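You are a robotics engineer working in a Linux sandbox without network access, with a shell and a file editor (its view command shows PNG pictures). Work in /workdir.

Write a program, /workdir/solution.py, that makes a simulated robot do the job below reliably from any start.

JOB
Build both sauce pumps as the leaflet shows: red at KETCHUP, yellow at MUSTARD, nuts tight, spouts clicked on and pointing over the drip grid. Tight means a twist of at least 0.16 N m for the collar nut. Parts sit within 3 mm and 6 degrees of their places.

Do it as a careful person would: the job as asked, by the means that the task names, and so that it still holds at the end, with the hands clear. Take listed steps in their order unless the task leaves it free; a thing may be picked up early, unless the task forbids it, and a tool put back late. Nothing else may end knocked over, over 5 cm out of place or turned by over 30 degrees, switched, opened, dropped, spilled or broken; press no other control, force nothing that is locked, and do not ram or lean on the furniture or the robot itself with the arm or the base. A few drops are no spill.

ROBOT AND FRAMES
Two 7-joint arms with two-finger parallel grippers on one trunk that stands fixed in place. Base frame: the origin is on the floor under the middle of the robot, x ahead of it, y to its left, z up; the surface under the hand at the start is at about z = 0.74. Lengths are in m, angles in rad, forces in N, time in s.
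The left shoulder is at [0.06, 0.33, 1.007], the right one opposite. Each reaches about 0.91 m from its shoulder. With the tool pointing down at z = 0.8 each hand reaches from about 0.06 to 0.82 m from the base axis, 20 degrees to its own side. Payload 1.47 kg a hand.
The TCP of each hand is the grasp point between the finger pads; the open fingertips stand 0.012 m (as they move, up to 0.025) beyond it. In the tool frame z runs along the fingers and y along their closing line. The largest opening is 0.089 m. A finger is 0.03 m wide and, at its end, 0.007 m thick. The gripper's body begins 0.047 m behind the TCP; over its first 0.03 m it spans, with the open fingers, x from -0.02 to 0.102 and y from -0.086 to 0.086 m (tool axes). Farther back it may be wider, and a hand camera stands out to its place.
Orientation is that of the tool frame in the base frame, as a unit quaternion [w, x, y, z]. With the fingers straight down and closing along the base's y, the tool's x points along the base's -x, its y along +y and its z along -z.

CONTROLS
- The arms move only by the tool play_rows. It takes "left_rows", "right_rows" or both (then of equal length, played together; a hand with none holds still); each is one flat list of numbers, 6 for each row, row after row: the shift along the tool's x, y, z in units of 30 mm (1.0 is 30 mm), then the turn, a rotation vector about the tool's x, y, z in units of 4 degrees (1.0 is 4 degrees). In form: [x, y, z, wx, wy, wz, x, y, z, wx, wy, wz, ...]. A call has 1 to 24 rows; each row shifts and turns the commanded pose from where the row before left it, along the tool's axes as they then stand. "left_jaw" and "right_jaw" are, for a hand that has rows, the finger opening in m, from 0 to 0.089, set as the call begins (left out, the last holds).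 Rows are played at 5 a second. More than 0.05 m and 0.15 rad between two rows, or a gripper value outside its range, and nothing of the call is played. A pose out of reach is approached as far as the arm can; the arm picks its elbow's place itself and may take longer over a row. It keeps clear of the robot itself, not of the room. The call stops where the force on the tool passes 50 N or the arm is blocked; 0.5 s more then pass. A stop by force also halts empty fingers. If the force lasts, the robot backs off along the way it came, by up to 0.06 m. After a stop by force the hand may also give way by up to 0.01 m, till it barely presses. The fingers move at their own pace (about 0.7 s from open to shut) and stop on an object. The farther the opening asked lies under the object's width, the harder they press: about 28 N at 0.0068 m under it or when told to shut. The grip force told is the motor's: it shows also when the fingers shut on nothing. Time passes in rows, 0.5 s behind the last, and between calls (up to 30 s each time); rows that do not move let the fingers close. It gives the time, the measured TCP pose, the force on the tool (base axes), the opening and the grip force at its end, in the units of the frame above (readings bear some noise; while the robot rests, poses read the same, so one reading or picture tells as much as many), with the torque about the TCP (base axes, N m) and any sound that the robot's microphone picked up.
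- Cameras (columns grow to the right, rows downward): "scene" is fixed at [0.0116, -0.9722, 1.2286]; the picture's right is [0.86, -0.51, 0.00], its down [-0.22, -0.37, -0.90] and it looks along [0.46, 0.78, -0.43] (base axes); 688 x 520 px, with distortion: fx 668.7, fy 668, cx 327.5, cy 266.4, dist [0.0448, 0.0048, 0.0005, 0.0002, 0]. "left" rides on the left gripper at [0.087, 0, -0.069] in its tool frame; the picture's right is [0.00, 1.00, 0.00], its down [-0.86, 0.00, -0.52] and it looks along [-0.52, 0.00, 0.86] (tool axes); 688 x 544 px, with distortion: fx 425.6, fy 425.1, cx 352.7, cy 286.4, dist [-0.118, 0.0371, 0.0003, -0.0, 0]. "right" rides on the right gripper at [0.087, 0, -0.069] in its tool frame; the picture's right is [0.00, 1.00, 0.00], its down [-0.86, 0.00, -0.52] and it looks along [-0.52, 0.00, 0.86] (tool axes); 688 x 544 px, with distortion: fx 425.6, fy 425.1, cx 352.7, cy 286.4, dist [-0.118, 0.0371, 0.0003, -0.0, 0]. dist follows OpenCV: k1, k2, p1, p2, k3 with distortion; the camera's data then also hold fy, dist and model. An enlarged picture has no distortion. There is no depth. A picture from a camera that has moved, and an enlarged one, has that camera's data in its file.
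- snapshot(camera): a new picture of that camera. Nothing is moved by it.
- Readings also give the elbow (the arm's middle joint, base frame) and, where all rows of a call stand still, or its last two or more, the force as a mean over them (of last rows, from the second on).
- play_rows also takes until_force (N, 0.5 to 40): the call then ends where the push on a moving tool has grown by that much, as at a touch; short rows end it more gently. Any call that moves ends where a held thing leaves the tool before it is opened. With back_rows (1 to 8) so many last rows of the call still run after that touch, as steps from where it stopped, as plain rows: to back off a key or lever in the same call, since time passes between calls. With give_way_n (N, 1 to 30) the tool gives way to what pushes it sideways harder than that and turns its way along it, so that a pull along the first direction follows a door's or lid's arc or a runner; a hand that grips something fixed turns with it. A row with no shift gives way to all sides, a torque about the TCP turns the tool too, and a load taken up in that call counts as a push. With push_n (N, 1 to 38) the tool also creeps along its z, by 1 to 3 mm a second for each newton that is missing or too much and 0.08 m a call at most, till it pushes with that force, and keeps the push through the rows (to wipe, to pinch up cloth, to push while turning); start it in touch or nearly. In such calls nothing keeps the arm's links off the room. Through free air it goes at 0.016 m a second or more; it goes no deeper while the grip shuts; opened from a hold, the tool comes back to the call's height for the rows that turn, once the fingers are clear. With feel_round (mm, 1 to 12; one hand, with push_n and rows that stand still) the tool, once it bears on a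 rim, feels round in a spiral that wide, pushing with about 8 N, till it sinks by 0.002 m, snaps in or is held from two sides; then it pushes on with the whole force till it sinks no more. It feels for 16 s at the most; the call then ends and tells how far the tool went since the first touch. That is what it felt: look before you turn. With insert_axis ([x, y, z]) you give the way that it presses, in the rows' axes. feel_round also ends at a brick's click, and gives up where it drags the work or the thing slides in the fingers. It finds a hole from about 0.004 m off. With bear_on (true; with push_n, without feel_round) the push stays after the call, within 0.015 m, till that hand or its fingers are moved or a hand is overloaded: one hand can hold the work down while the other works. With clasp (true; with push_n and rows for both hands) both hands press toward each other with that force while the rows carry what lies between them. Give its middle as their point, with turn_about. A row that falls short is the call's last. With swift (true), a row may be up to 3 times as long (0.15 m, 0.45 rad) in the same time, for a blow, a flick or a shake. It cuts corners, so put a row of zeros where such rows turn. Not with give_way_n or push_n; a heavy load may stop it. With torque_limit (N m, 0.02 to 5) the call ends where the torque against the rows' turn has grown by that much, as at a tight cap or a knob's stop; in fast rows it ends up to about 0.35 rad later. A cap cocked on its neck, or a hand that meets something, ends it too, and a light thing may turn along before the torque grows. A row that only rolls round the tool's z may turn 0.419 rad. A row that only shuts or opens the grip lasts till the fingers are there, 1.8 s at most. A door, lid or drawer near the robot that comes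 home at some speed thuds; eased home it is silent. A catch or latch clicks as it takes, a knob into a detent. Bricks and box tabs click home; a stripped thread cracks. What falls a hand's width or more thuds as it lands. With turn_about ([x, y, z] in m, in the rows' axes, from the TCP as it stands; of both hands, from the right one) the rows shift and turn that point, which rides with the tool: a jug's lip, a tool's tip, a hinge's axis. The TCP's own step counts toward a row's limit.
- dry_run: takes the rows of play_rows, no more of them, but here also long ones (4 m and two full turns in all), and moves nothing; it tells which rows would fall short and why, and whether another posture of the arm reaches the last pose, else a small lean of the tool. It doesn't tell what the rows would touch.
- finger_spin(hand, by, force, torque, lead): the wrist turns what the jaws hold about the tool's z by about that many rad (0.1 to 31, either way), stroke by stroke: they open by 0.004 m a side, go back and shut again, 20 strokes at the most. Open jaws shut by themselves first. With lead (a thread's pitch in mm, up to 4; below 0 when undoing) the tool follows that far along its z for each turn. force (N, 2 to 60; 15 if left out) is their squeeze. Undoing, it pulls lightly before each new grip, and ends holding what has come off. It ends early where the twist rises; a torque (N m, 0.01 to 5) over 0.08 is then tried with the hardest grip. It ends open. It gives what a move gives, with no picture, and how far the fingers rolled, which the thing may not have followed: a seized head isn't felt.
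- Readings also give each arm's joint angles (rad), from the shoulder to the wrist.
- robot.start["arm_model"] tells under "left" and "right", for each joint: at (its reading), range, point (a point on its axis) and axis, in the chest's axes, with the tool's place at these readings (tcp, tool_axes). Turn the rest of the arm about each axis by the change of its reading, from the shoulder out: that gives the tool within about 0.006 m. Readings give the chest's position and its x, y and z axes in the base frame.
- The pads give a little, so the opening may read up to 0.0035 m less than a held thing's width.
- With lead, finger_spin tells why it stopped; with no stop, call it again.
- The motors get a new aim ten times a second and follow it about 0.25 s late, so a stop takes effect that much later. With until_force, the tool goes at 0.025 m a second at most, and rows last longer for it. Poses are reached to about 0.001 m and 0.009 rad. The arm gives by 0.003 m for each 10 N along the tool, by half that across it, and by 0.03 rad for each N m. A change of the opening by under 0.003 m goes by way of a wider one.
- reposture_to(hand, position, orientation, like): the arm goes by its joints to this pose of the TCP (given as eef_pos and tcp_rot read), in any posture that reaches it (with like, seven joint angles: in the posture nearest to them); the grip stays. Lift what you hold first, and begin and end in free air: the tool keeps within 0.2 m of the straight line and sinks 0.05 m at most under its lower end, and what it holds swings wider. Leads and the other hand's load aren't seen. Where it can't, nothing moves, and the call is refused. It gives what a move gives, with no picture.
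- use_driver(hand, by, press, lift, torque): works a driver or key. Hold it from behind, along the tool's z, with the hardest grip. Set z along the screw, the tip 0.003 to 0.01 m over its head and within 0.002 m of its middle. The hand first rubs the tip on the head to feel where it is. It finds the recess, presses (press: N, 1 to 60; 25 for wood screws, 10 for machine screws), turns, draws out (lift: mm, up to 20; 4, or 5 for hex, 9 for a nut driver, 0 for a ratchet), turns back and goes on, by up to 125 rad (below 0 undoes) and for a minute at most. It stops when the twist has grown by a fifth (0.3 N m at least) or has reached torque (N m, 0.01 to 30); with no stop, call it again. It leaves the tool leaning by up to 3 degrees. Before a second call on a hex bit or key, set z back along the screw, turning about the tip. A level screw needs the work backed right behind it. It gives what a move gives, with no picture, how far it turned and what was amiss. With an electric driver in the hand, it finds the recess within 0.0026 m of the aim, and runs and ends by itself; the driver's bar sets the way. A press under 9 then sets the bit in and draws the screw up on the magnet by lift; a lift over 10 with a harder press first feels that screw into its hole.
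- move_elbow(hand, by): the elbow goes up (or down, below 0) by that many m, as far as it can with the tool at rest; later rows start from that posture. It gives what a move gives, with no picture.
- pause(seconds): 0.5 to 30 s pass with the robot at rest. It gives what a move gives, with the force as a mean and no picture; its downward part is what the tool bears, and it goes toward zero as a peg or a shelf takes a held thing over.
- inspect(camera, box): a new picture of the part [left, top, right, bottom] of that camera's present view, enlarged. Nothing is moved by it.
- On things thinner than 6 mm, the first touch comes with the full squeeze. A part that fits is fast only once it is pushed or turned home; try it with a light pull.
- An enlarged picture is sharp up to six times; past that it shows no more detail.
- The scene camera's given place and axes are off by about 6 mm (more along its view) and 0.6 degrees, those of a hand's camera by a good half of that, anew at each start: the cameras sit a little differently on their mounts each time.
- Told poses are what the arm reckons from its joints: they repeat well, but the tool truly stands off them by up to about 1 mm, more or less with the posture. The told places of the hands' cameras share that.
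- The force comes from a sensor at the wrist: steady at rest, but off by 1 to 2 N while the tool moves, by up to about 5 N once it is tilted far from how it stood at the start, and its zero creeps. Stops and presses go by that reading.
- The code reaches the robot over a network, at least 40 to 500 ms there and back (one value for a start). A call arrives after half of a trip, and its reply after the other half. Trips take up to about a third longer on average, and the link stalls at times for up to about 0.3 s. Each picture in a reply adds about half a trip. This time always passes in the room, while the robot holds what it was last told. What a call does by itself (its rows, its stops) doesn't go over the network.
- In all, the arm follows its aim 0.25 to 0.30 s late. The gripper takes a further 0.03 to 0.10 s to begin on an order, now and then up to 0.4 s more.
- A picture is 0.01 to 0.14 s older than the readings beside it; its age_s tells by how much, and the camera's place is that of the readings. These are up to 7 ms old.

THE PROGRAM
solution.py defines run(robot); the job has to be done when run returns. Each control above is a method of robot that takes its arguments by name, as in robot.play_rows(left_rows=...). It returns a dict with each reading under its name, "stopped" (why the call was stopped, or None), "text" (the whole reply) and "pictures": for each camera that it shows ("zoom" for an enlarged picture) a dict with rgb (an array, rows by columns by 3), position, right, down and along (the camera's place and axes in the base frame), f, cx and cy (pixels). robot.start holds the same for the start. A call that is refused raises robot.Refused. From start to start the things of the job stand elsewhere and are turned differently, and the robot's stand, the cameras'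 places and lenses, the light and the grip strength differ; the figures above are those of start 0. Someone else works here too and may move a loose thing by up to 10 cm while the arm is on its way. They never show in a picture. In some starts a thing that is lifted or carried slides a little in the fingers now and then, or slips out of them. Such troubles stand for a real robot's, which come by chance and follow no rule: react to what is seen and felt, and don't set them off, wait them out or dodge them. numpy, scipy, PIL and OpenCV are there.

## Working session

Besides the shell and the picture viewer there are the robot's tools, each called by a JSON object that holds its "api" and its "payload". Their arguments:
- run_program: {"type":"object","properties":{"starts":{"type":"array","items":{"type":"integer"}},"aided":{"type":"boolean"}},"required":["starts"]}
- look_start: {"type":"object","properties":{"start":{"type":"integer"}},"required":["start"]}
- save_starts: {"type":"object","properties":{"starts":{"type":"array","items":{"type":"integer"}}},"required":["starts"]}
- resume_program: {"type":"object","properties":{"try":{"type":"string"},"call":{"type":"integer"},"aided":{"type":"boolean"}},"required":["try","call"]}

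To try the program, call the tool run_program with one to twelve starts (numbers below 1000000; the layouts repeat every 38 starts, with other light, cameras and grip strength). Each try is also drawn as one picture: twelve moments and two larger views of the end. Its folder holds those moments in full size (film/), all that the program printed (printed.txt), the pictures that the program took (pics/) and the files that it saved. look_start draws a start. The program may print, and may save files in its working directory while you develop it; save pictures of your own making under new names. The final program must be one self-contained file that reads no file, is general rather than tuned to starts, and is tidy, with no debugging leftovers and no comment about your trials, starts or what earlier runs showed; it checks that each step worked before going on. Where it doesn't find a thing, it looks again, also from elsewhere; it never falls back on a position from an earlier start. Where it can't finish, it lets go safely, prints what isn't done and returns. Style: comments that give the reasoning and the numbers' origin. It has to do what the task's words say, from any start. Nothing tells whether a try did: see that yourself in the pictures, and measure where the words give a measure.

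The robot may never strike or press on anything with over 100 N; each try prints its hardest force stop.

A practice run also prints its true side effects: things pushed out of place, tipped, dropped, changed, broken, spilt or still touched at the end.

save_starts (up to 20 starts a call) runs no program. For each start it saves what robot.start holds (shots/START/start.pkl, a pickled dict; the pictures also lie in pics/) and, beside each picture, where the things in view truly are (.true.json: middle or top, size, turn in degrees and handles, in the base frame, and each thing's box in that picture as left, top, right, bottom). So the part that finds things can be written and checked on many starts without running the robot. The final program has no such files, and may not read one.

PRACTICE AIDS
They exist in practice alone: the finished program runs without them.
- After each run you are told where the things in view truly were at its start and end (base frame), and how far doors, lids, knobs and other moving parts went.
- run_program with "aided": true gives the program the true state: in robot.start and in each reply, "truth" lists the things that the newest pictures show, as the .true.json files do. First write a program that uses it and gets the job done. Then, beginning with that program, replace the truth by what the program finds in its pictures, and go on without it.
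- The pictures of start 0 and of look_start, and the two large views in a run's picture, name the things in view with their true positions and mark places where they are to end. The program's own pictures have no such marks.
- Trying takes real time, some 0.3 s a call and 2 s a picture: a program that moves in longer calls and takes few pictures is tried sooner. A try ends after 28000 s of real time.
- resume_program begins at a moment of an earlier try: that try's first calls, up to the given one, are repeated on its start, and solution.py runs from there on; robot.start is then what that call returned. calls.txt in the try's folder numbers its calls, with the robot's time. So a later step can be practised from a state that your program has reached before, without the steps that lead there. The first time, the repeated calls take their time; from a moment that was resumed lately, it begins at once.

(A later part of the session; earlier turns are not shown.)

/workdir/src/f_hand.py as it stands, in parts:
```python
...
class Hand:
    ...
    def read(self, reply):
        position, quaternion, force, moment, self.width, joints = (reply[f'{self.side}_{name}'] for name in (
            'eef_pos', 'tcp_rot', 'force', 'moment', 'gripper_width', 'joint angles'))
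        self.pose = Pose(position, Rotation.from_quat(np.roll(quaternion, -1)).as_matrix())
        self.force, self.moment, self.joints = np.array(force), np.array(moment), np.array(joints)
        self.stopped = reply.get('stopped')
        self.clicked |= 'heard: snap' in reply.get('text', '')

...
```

```bash
cd /workdir; cut -c1-190 runs/041_start32/log.txt | sed -n 1,60p | grep -v "repo"; cat /tmp/f0.txt /tmp/f1.txt | grep -v "^red\|^yellow" | cut -c1-200
```

```text
    c275 547.6 l play rows=6 [578.1 239.6 941.9 y-9.7 t38.9] w89.0 f [ 0.2  0.1 -0.6] mz-0.02 q3=0.0 q7=0.0
  examined jar c282 0.72 red jar [650.0 279.0 788.0 y-125.2 t86.2] 0.07 TRUTH [-0.8 -0.8  1.7] y149 t87
STEP jar red c282 cpu 20 wall 305
  rescue red jar cost 5.32 left w87/89 tool [668.6 318.5 819.1 y54.8 t15.5] -> [639.3 320.7 809.2 y-45.0 t72.8] part [649.6 310.4 757.6 y150.7 t17.2]
    c284 579.4 l play rows=2 jaw=0.089 [656.2 323.2 867.6 y54.7 t15.6] w89.0 f [ 0.2 -0.3 -0.2] mz0.00 q3=0.0 q7=0.8
    c285 582.5 l play rows=11 force=4.0 [668.8 318.8 819.1 y54.7 t15.6] w89.0 f [ 0.1 -0.2 -0.3] mz0.00 q3=0.0 q7=0.8
    c286 584.5 l play rows=4 jaw=0.0 [668.8 318.6 819.5 y54.6 t15.6] w86.7 f [ 0.3 -0.3 -0.2] mz0.00 q3=0.0 q7=0.8
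    c287 585.9 l play rows=2 [668.9 318.3 854.7 y54.7 t15.5] w86.7 f [ 0.3  0.  -1.6] mz-0.01 q3=-0.0 q7=0.8
    c288 588.0 l play rows=5 [667.7 318.8 990.0 y54.7 t15.5] w86.7 f [ 0.  -0.2 -1.3] mz0.01 q3=-0.0 q7=0.9
    c290 595.0 l play rows=6 [639.4 320.7 824.7 y-45.6 t72.8] w86.7 f [ 0.2 -0.2 -1. ] mz0.00 q3=-0.0 q7=-2.7
    c291 599.7 l play rows=21 force=2.5 [639.5 320.8 808.7 y-46.1 t73.2] w86.7 f [ 0.3 -0.2  0.1] mz-0.01 q3=0.0 q7=-2.7 stopped in row 18 (left hand): the force on the tool changed by as mu
  release [650.4 310.1 756.9 y150.6 t16.7] TRUTH [-0.5  1.2  0.2] y114 t17
    c292 601.5 l play rows=4 jaw=0.089 [639.5 320.7 808.9 y-45.6 t72.7] w89.0 f [ 0.2 -0.3 -0.6] mz-0.02 q3=-0.0 q7=-2.7
    c293 603.2 l play rows=3 [605.5 355.3 824.1 y-45.6 t72.7] w89.0 f [ 0.5 -0.2 -0.4] mz-0.04 q3=-0.0 q7=-2.7
    c294 605.2 l play rows=5 [605.2 355.0 960.3 y-45.3 t72.7] w89.0 f [ 0.3 -0.3 -0.4] mz0.00 q3=-0.1 q7=-2.4
    c303 620.5 l play rows=6 [555.2 223.7 957.4 y-12.1 t38.9] w89.0 f [ 0.1 -0.2 -0.3] mz0.00 q3=0.0 q7=0.0
  examined jar c310 0.82 red jar [658.2 302.0 744.0 y-98.4 t0.0] 1.00 TRUTH [-0.2 -1.   0. ] y117 t0
ROUTE red jar [658.2 302.0 744.0 y-98.4 t0.0] left [0.0 -43.7 103.1 y0.0 t0.0] cost 0.17 opening 0.03
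  measure stand c313 share 0.78 any [582.2 -8.4 740.0 y-176.2 t0.0] moved [-0.  -0.1  0. ] TRUTH [-0.2 -0.6  0.2] y-176 t0
  measure red jar c317 share 0.99 red [658.4 301.9 744.0 y-98.4 t0.0] moved [ 0.2 -0.   0. ] TRUTH [-0.4 -0.9 -0. ] y117 t0
    c319 672.2 l play rows=3 jaw=0.03 [651.6 257.9 879.2 y-8.5 t0.3] w29.4 f [ 0.4  0.  -0.4] mz-0.02 q3=0.0 q7=-0.0
    c320 674.9 l play rows=8 force=4.0 [652.4 258.5 847.0 y-8.4 t0.3] w29.4 f [ 0.6 -0.3 -0.3] mz0.00 q3=0.0 q7=-0.0
    c321 677.1 l play rows=4 jaw=0.0 [652.3 258.3 846.9 y-8.4 t0.3] w5.1 f [ 0.1 -0.2 -0.3] mz0.01 q3=0.0 q7=-0.0
  ref red jar c323 share 0.99
    c325 682.5 l play rows=2 [651.9 258.7 882.6 y-8.5 t0.4] w5.1 f [ 0.4 -0.2 -1.1] mz-0.01 q3=0.0 q7=-0.0
    c326 684.0 l play rows=2 [652.3 258.8 912.4 y-8.5 t0.4] w5.1 f [ 0.3 -0.2 -1.1] mz-0.01 q3=0.0 q7=-0.0
    c328 687.6 l play rows=2 [647.5 121.0 942.8 y-62.1 t0.4] w5.1 f [ 0.1 -0.2 -1.3] mz0.00 q3=0.0 q7=-0.7
    c330 691.0 l play rows=2 [604.5 -15.8 922.6 y-115.9 t0.6] w5.1 f [ 0.  -0.1 -1.1] mz-0.01 q3=0.0 q7=-1.5
  held red jar c332 share 0.99 foot [ 0.1  0.9 -0.3] turn [0.2 0.2 0.9] fit TRUTH [-0.6 -1.3 -0. ] y9 t0 dead TRUTH [-0.4 -0.5 -0.3] y9 t0
    c334 696.4 l play rows=2 [604.8 -15.8 923.4 y-116.9 t0.3] w5.1 f [ 0.3 -0.2 -1. ] mz-0.01 q3=0.0 q7=-1.5
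  above [643.8 -34.5 820.3 y-116.0 t0.0] TRUTH [ 0.1 -1.5 -0.3] y8 t0
    c335 698.2 l play rows=4 [604.8 -15.9 923.5 y-116.9 t0.3] w5.1 f [ 0.2 -0.2 -0.9] mz-0.01 q3=0.0 q7=-1.5
    c336 704.1 l play rows=24 force=6.0 [604.6 -15.9 899.3 y-116.9 t0.3] w5.1 f [ 0.4 -0.2 -1.1] mz-0.01 q3=0.0 q7=-1.5
    c337 708.5 l play rows=17 force=6.0 [605.3 -15.9 850.8 y-116.9 t0.3] w5.1 f [-0.1 -0.1  1.1] mz-0.01 q3=0.0 q7=-1.5
  depth left -0.3 after 0 [ 0.3 -0.3]
    c338 710.7 l play rows=4 jaw=0.03 [605.1 -15.7 850.0 y-116.9 t0.3] w30.1 f [ 0.1 -0.3 -0.3] mz-0.01 q3=0.0 q7=-1.5
    c339 712.1 l play rows=2 [604.5 -15.0 884.3 y-116.9 t0.3] w30.1 f [ 0.2 -0.2 -0.3] mz-0.01 q3=0.0 q7=-1.5
    c340 713.9 l play rows=3 [653.2 -16.7 918.5 y-116.9 t0.3] w30.1 f [ 0.4 -0.3  0. ] mz-0.01 q3=0.0 q7=-1.5
  measure red jar c342 share 0.99 red [644.3 -35.1 748.0 y-176.2 t0.0] moved [ 0.2 -0.7 -0. ] TRUTH [-0.3  0.1  0. ] y8 t0
  seat True [ 0.2 -0.7 -0. ] well [ 0.2 -0.7] 0.0
END [['grid', 'jar'], []] cpu 52
0 missing ['lid', 'plunger', 'cylinder', 'spring', 'ball']
2 missing ['lid', 'spout', 'plunger', 'ring', 'spring']
0 5 036_start5 [521.7 -137.5 740.0 y13.5 t0.0] ok relays [] hard [] 20s
0 7 039_start7 [560.9 -3.9 740.0 y-99.1 t0.0] ok relays ['ball'] hard [] 37s
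0 10 036_start10 [581.9 -132.4 740.0 y-99.4 t0.0] ok relays [] hard [('ring', np.float64(4.0))] 15s
0 12 036_start12 [586.1 -192.1 740.0 y12.3 t0.0] ok relays [] hard [] 14s
0 15 036_start15 [628.0 -18.6 740.0 y-91.1 t0.0] ok relays [] hard [] 15s
0 17 039_start17 [680.6 -132.5 740.0 y-0.4 t0.0] ok relays ['ring'] hard [] 28s
0 19 040_start19 [577.3 -3.5 740.0 y-89.7 t0.0] ok relays ['ball'] hard [] 17s
0 21 037_start21 [589.2 -116.1 740.0 y-92.8 t0.0] ok relays [] hard [] 12s
0 23 037_start23 [531.2 -70.5 740.0 y94.3 t0.0] ok relays [] hard [] 14s
0 25 039_start63 [633.7 -51.0 740.0 y-14.2 t0.0] ok relays [] hard [] 14s
0 27 039_start65 [712.4 -162.2 740.0 y-90.5 t0.0] ok relays ['jar'] hard [] 43s
0 29 040_start29 [454.4 -130.2 740.0 y-11.7 t0.0] ok relays [] hard [] 16s
0 31 040_start31 [606.9 -165.1 740.0 y-88.1 t0.0] ok relays [] hard [] 19s
0 33 040_start33 [520.0 -140.6 740.0 y-90.1 t0.0] FAIL grid type object 'R' has no attribute 'Refused' None relays [] hard [] 6s
0 35 040_start35 [579.0 -89.6 740.0 y-87.6 t0.0] ok relays [] hard [] 15s
0 37 040_start37 [669.8 -132.1 740.0 y-178.3 t0.0] ok relays ['jar'] hard [] 26s
0 missing ['lid', 'plunger', 'cylinder', 'spring', 'ball']
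2 missing ['lid', 'spout', 'plunger', 'ring', 'spring']
1 5 036_start5 [541.3 -92.7 740.0 y-179.8 t0.0] ok relays [] hard [] 22s
1 7 039_start7 [586.8 -6.7 740.0 y-84.1 t0.0] ok relays [] hard [] 20s
1 10 036_start10 [701.9 -131.6 740.0 y0.1 t0.0] ok relays [] hard [] 21s
1 12 036_start12 [446.3 -182.3 740.0 y-81.8 t0.0] ok relays [] hard [] 20s
1 15 036_start15 [659.4 -29.5 740.0 y98.1 t0.0] ok relays [] hard [] 26s
1 17 039_start17 [677.4 -184.7 740.0 y-3.5 t0.0] ok relays [] hard [] 31s
1 19 040_start19 [654.5 23.2 740.0 y171.0 t0.0] ok relays [] hard [] 22s
1 21 037_start21 [647.4 -159.6 740.0 y2.0 t0.0] ok relays [] hard [] 20s
1 missing ['lid', 'plunger', 'ring', 'cylinder', 'spring']
0 3 036_start3 [619.8 -89.6 740.0 y-90.0 t0.0] ok relays ['ball', 'spring', 'ring'] hard [] 44s
6 missing ['lid', 'nut', 'plunger', 'ring', 'spring']
0 8 036_start8 [562.5 28.5 740.0 y-89.2 t0.0] ok relays [] hard [] 13s
0 11 039_start11 [589.4 -201.1 740.0 y-88.0 t0.0] ok relays [] hard [] 13s
0 14 036_start14 [597.5 -47.7 740.0 y-87.2 t0.0] ok relays [] hard [] 18s
0 16 039_start16 [670.7 -138.9 740.0 y174.3 t0.0] ok relays ['jar'] hard [] 31s
0 18 040_start18 [677.8 -150.1 740.0 y-168.0 t0.0] ok relays ['jar', 'cylinder'] hard [] 30s
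0 20 037_start20 [585.9 -144.0 740.0 y-175.0 t0.0] ok relays [] hard [] 16s
0 22 039_start60 [645.6 -201.2 740.0 y-91.9 t0.0] ok relays ['cylinder', 'ball'] hard [] 23s
0 24 039_start62 [580.3 -62.5 740.0 y176.7 t0.0] ok relays [] hard [] 12s
0 26 037_start26 [696.9 -208.1 740.0 y-94.3 t0.0] ok relays ['jar'] hard [] 25s
0 28 040_start28 [438.6 -248.0 740.0 y-95.8 t0.0] ok relays [] hard [] 18s
0 30 040_start30 [673.3 -26.4 740.0 y-88.4 t0.0] ok relays ['spring'] hard [] 29s
0 32 040_start32 [581.8 -7.7 740.0 y-176.1 t0.0] ok relays ['ring'] hard [] 36s
0 34 040_start34 [654.4 -169.2 740.0 y-179.3 t0.0] ok relays ['jar'] hard [] 44s
0 36 040_start36 [357.8 6.4 740.0 y-3.1 t0.0] ok relays [] hard [] 14s
1 missing ['lid', 'plunger', 'ring', 'cylinder', 'spring']
1 3 036_start3 [593.3 -116.7 740.0 y-170.9 t0.0] ok relays [] hard [] 20s
6 missing ['lid', 'nut', 'plunger', 'ring', 'spring']
1 8 036_start8 [638.0 23.7 740.0 y-3.8 t0.0] ok relays [] hard [] 37s
1 11 039_start11 [526.7 -229.5 740.0 y-176.0 t0.0] ok relays ['jar'] hard [] 33s
1 14 036_start14 [603.0 -60.5 740.0 y5.1 t0.0] ok relays [] hard [] 19s
1 16 039_start16 [614.2 -90.4 740.0 y-95.0 t0.0] ok relays [] hard [] 19s
```

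```bash
cd /workdir; for s in 18 19 28 29 30 31 33 34 35; do echo "== $s"; grep -v "^    c" runs/040_start$s/log.txt | awk '/^STEP/{k=$2} /seat True/{match($0,/well \[[^]]*\]/); printf "%s%s ", substr(k,1,3), substr($0,RSTART+5,RLENGTH-5)} /off the well/{match($0,/\[.*\]/); printf "TIGHT%s ", substr($0,RSTART,RLENGTH)} END{print ""}' | sed 's/gri\[[^]]*\] //; s/\[ */[/g; s/  */ /g'; done; grep -v "^    c" runs/040_start33/log.txt | grep "examined\|rescue\|SETB" | cut -c1-150
```

```text
== 18
jar[-1.2 -0.2] jar[-0.6 -0.3] lid[-0.3 0.4] lid[0.5 0.2] cyl[-0.5 0.7] cyl[0.2 -0. ] plu[-0.2 0.8] plu[0.3 0.2] nut[-0. 1.2] TIGHT[-0.7 1.7 129.5] nut[-0.7 0.2] TIGHT[0. 0.5 129.5] rin[-0.1 2.2] rin[0.8 0.3] spo[-0.4 1.4] spo[-0.5 0.5] 
== 19
jar[-0.3 -0.3] jar[0.1 1.1] lid[-0.5 0.1] lid[-0.2 0.4] cyl[-0.5 -0.7] cyl[-0. 0.2] plu[-0.5 -1.1] plu[-0.4 0.7] nut[-0.6 -0.5] TIGHT[1.4 -2. 129.5] nut[0.1 0.6] TIGHT[1.2 1.3 129.5] rin[-0.3 -0.7] rin[1.4 1.7] spo[-0.1 -1.3] spo[0.9 0.3] 
== 28
jar[-1. -1.] jar[-0.1 -0.4] lid[-0.3 -1. ] lid[0.8 -0.4] cyl[0.1 -0.6] cyl[-0.4 -0.3] plu[0.2 -0.1] plu[-0.4 0.3] nut[-0. -0.9] TIGHT[1.6 -1.7 129.5] nut[-0.8 0.1] TIGHT[0.9 -1.9 129.5] rin[0.8 -0.7] rin[1.9 -1. ] spo[-1. -0.8] spo[-0.8 -0.9] 
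== 29
jar[0.1 0. ] jar[-0. 0.1] lid[0.3 0.6] lid[-0.4 -1.3] cyl[0.3 0.8] cyl[-0.5 0. ] plu[0. -0.5] plu[0.2 0.7] nut[-1.2 0. ] TIGHT[0.1 0.1 129.5] nut[-0.5 0.2] TIGHT[1.6 0.1 129.5] rin[0.4 0.7] rin[1.7 0.9] spo[-1.5 0.7] spo[0.1 1.8] 
== 30
jar[0.9 0.3] jar[-0.9 0.6] lid[1.3 1. ] lid[-0.3 1.1] cyl[0.8 -0.1] cyl[-0.1 0.7] plu[0.6 -0.3] plu[-0. 0.7] nut[1. -0.1] TIGHT[2.2 -1.6 129.5] nut[-0.6 1.1] TIGHT[2.3 0.3 129.5] rin[0.6 -0.5] rin[2.4 0.4] spo[-0.9 -0.5] spo[0.2 -0.2] 
== 31
jar[-0.3 -0.2] jar[0.9 -0.3] lid[-0. -0.3] lid[-0.1 -0.5] cyl[-1.7 -0.8] cyl[-0.1 0.3] plu[0.4 -0.4] plu[-0. -0.2] nut[0. -0.6] TIGHT[2.8 -1.5 129.5] nut[-0.2 -0.5] TIGHT[1.8 -2.2 129.5] rin[1.9 0. ] rin[1.9 -1.4] spo[-0.4 -1.4] spo[-0.7 -1.9] 
== 33
jar[-0.4 -0.2] jar[1.5 0.4] lid[-0.1 -0.1] lid[0.8 0.4] cyl[1. -0.7] cyl[1.1 0.2] plu[0.2 -0. ] plu[1.7 0.1] nut[-0.1 -0.6] TIGHT[3.1 0.5 129.5] nut[0.2 0.1] TIGHT[2.8 1.8 129.5] rin[3. 0.7] rin[1.2 0.4] spo[0.3 0.1] spo[1.7 0.2] 
== 34
jar[0.8 -0.3] jar[0.6 -1.3] lid[-0.4 -0.8] lid[0.8 -0.4] cyl[-0.3 -0.5] cyl[-0.9 0.5] plu[1.1 -1.2] plu[-0.1 -0.8] nut[0.6 -1.1] TIGHT[2.7 -0.9 129.5] nut[-0.4 -1.1] TIGHT[-0.2 0.1 129.5] rin[0.7 -0.8] rin[0. -0.1] spo[0.9 -0.8] spo[0.8 -1.7] spo[0.7 -1.4] 
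== 35
jar[0.1 -0.8] jar[-0.5 -0.5] lid[-0.2 -0.6] lid[-0.7 -0.6] cyl[0.6 -1.5] cyl[0.1 -0.5] plu[0.5 -1.3] plu[-0.5 -0.4] nut[-0.4 -0.4] TIGHT[1.7 0.8 129.5] nut[-0.7 -0.4] TIGHT[1.4 -0.4 129.5] rin[-0.1 1. ] rin[2.2 -0.2] spo[-0.2 0.8] spo[-1.3 -0.8] 
  examined spring c91 0.39 spring [443.1 -631.4 749.8 y-100.9 t86.6] 0.06 
  examined spring c103 0.34 spring [455.5 -578.9 750.6 y76.6 t89.8] 0.00 
  examined spring c103 0.00
  examined spring c116 0.12 spring [802.5 481.3 746.0 y-65.6 t30.1] 0.87 
  examined spring c122 0.24 spring [370.7 468.4 749.8 y-91.5 t85.2] 0.08 
  examined spring c125 0.23 spring [207.1 155.2 747.0 y154.1 t26.7] 0.89 
  rescue spring cost 1.16 right w22/38 tool [450.6 -592.6 770.7 y79.1 t26.6] -> [440.8 -584.0 780.7 y-60.0 t60.0] part [450.0 -600.0 740.0 y120.0 t0.0
  examined spring c151 0.64 spring [450.6 -597.7 740.0 y-105.4 t0.0] 1.00 
```

```bash
cd /workdir; cat src/*.py | grep -v '#DBG$' > /tmp/final.py; wc -l /tmp/final.py; awk 'length>120{c++} END{print c}' /tmp/final.py; awk 'length>124{print FILENAME":"FNR":"length": "$0}' <(cat /tmp/final.py) | cut -d: -f2- ; python -m pyflakes /tmp/final.py 2>&1 | head; cat /tmp/f0.txt /tmp/f1.txt | grep -c " ok "; cat /tmp/f0.txt /tmp/f1.txt | grep FAIL | cut -c1-250
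```

```text
2362 /tmp/final.py
40
261:126:                  [frame((-129.7, 129.7), (-169.2, 169.2), 14, 18)] + [circle(r, h, side * x, 10)[::3] for r, h, x in holders],
351:134:         view.rgb, view.clear = (cv2.resize(a, None, fx=scale, fy=scale, interpolation=cv2.INTER_AREA) for a in (self.rgb, self.clear))
529:131:         pose, share = fit_either(view, self, before, slid, [0.0001, 0.0005, 0.005, 0.01, 0.002, 0.01], Pose(pads.p, aim(pads.yaw)))
828:126:             if len(view.colours(point[None])) and not ((sideways(sight, columns) < 0) & (sight[:, 2:] < columns[:, 6])).any():
875:126:             results.append((np.mean(sorted(shares)[-2:] if len(views) > 1 else [shares[0], CLEAR / 2]) * bool(colour), thing))
944:125:         leans = [(turn([tilt, 0, 0]), np.sin(tilt)) for tilt in np.linspace(0, most, 2 * int(np.ceil(most / angle / 2)) + 1)]
968:125:                 if (self.shape.contains(pose.inverse() @ other.middle) or other.shape.contains(other.pose.inverse() @ middle)
986:128:         masks = np.array([cv2.dilate(np.uint8(np.abs(ground - z) < 0.0035), around) & within & (ground < z + 0.03 + shape.reach)
1001:128:             field, tint = edge_field(rgb, view.clear > 250), self.shape.colour and np.float32(is_colour(self.shape.colour, rgb))
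1002:127:             yield view, field, tint, mottled(np.linalg.norm(field, axis=2), view.pixel(point)) if self.kind == 'ball' else None
1045:134:             views = self.bench.views_of(views, np.r_[(poses[0] @ self.shape.middle)[:2], (poses[0] @ self.shape.corners)[:, 2].max()])
1056:127:         return [self.best_of(views, [Pose(top - depth * UP, turn(yaw * UP)) for depth in np.arange(0, self.shape.height, 0.005)
1069:127:         found = [self.best_of(views, group, 600 // count) for group in groups] + self.perched(views, middle, half.max() + 0.01)
1215:137:         joints = np.array([sense * self.bearing(self.wrist(pose)), 0, 0, 2.0, 0, 1.1, sense * self.roll(pose)] if like is None else like)
1466:131:                 tried = sum(np.linalg.norm(p.p - pose.p) < 0.006 and abs(wrap(p.yaw - pose.yaw)) < 0.4 for p in self.bench.blocked)
1505:134:             return tilt_of(tool) < 1.35 and (tool @ fingers)[:, 2].min() > floor + 0.001 and (tool @ BODY)[:, 2].min() > floor + 0.008
1629:137:             if all(room(hand.forward(first + share * (last - first))[0].shifted(-sag * UP)) > 0.028 for share, sag in zip(shares, sags)):
1785:125:         for place in [t.middle for t in self.bench.all('stand')] + ([] if near is None else [np.r_[near[:2], TABLE + 0.03]]):
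1830:126:             pose = scan([view], shape, [pose.turned(yaw * UP, focus) for yaw in spread(0.4, 0.006)], np.zeros((1, 3)), 0.0005)
2093:130:             side = sense * np.cross(UP, hand.torque_about((hand.pose @ hand.hold).p, *idle)) / max((hand.force - idle[0])[2], 3.0)
2095:127:             odds *= (1.1 - finds[apart(ways, 0).argmin()]) * np.exp(unit(ways) @ side / max(0.012, np.linalg.norm(side) / 1.5))
2125:138:             hand.follow([start.turned(a * UP, rod) for a in np.linspace(0, angle, 2 + int(abs(angle) / 0.05))], still=3, until_force=10.0)
python3.13: No module named pyflakes
46
0 33 040_start33 [520.0 -140.6 740.0 y-90.1 t0.0] FAIL grid type object 'R' has no attribute 'Refused' None relays [] hard [] 6s
```

```bash
cd /workdir; awk 'length>120 && length<=124{print FNR":"length": "$0}' /tmp/final.py; python - <<'E'
import ast,re,collections
src=open('/tmp/final.py').read(); t=ast.parse(src)
names=collections.Counter(re.findall(r'[A-Za-z_]\w*',re.sub(r'#.*','',src)))
for n in ast.walk(t):
    if isinstance(n,(ast.FunctionDef,ast.ClassDef)) and names[n.name]<2: print('unused def',n.name)
    if isinstance(n,ast.FunctionDef):
        st={x.id for x in ast.walk(n) if isinstance(x,ast.Name) and isinstance(x.ctx,ast.Store)}|{a.arg for a in n.args.args}
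        ld={x.id for x in ast.walk(n) if isinstance(x,ast.Name) and isinstance(x.ctx,ast.Load)}
        if st-ld-{'_','self'}: print(n.name,'unused',st-ld-{'_','self'})
    if isinstance(n,(ast.Import,ast.ImportFrom)):
        for a in n.names:
            if names[a.asname or a.name]<2: print('unused import',a.name)
for n in t.body:
    if isinstance(n,ast.Assign):
        for x in ast.walk(n):
            if isinstance(x,ast.Name) and isinstance(x.ctx,ast.Store) and names[x.id]<2: print('unused const',x.id)
att=collections.Counter(x.attr for x in ast.walk(t) if isinstance(x,ast.Attribute) and isinstance(x.ctx,ast.Load))
print({x.attr for x in ast.walk(t) if isinstance(x,ast.Attribute) and isinstance(x.ctx,ast.Store) and not att[x.attr]})
E
```

```text
323:121:     ends = lattice(spread(0.015, 0.003), np.outer([-1, 1], width / 2 + np.array([0, 0.007])).ravel(), [fingertip(width)])
599:122:         for score, lift in zip(scores, lifts) if isinstance(shape, MirrorBall) else ():  # it also shows as a mottled spot
961:122:             self.skins = np.array([thinned(self.shape.visible(np.concatenate(self.shape.skin), eye), 20) for eye in eyes])
1011:121:                 [middles[:, None] + (rows[..., :3] - self.shape.middle) @ back, rows[..., 3:] @ back], 2).reshape(-1, 6))
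1018:122:                 total += 0.7 * cv2.remap(spots, view.project(middles)[None].astype(np.float32), None, cv2.INTER_LINEAR)[0]
1054:122:         tops = {t.pump: t.pose @ (t.shape.height * UP) for t in sorted(self.bench.all(*FALLEN), key=lambda t: t.middle[2])
1220:121:                 return joints if (np.abs(joints - self.limits.mean(1)) < np.ptp(self.limits, axis=1) / 2).all() else None
1420:122:     options += [(RIGHTING[kind], 0.012, 1.0)] if kind == 'lid' else [(np.pi / 2, 0.0, 4.0)]  # on edge, the lid would roll
1546:124:         feet = [t.pose @ t.shape.corners for t in self.bench.all('tray', 'stand')] + [[t.pose.p] for t in self.bench.things]
1549:123:         points = points[[cv2.pointPolygonTest(hull, tuple(p[:2]), True) > 0.4 * thing.shape.radius + 0.02 for p in points]]
1668:122:             views += self.overlook(hand, eye, 0.4 - np.arctan(beyond / 0.26), points)  # the place shows above the fingers
1688:123:             jar = jar.at_height(TRAY_FLOOR if is_colour('teal', around).sum() > is_colour('pale', around).sum() else TABLE)
1774:123:                 if not self.examine(kind, chain((t.middle for t in standing), Searcher(self.bench, kind).suspects(views))):
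1832:124:         pose, (share,) = fit([view], shape, right_slat([view], pose) if thing.kind == 'grid' else pose, leeway, Pose(focus))
1928:122:         return [t for t in self.bench.all(kind) if not t.pump and not t.fallen and t.colour in (None, colour or t.colour)]
2144:124:         middle, rim, wall = (np.median(view.colours(depth + np.kron(np.linspace(*radii, 12)[:, None], around) * MM).mean(1))
2253:124:             hand.target, end = hand.target.shifted(-0.0007 * push * UP), touch.turned(-legs * angles[-1] * UP, touch @ tips)
2271:121:                 hand.follow([hover.turned(-a * UP, nut.pose.p) for a in np.linspace(back, 0, int(abs(back) / 0.13) + 2)])
scan unused {'score'}
unused def __matmul__
outline unused {'eye'}
score unused {'score'}
unused def __str__
set()
```

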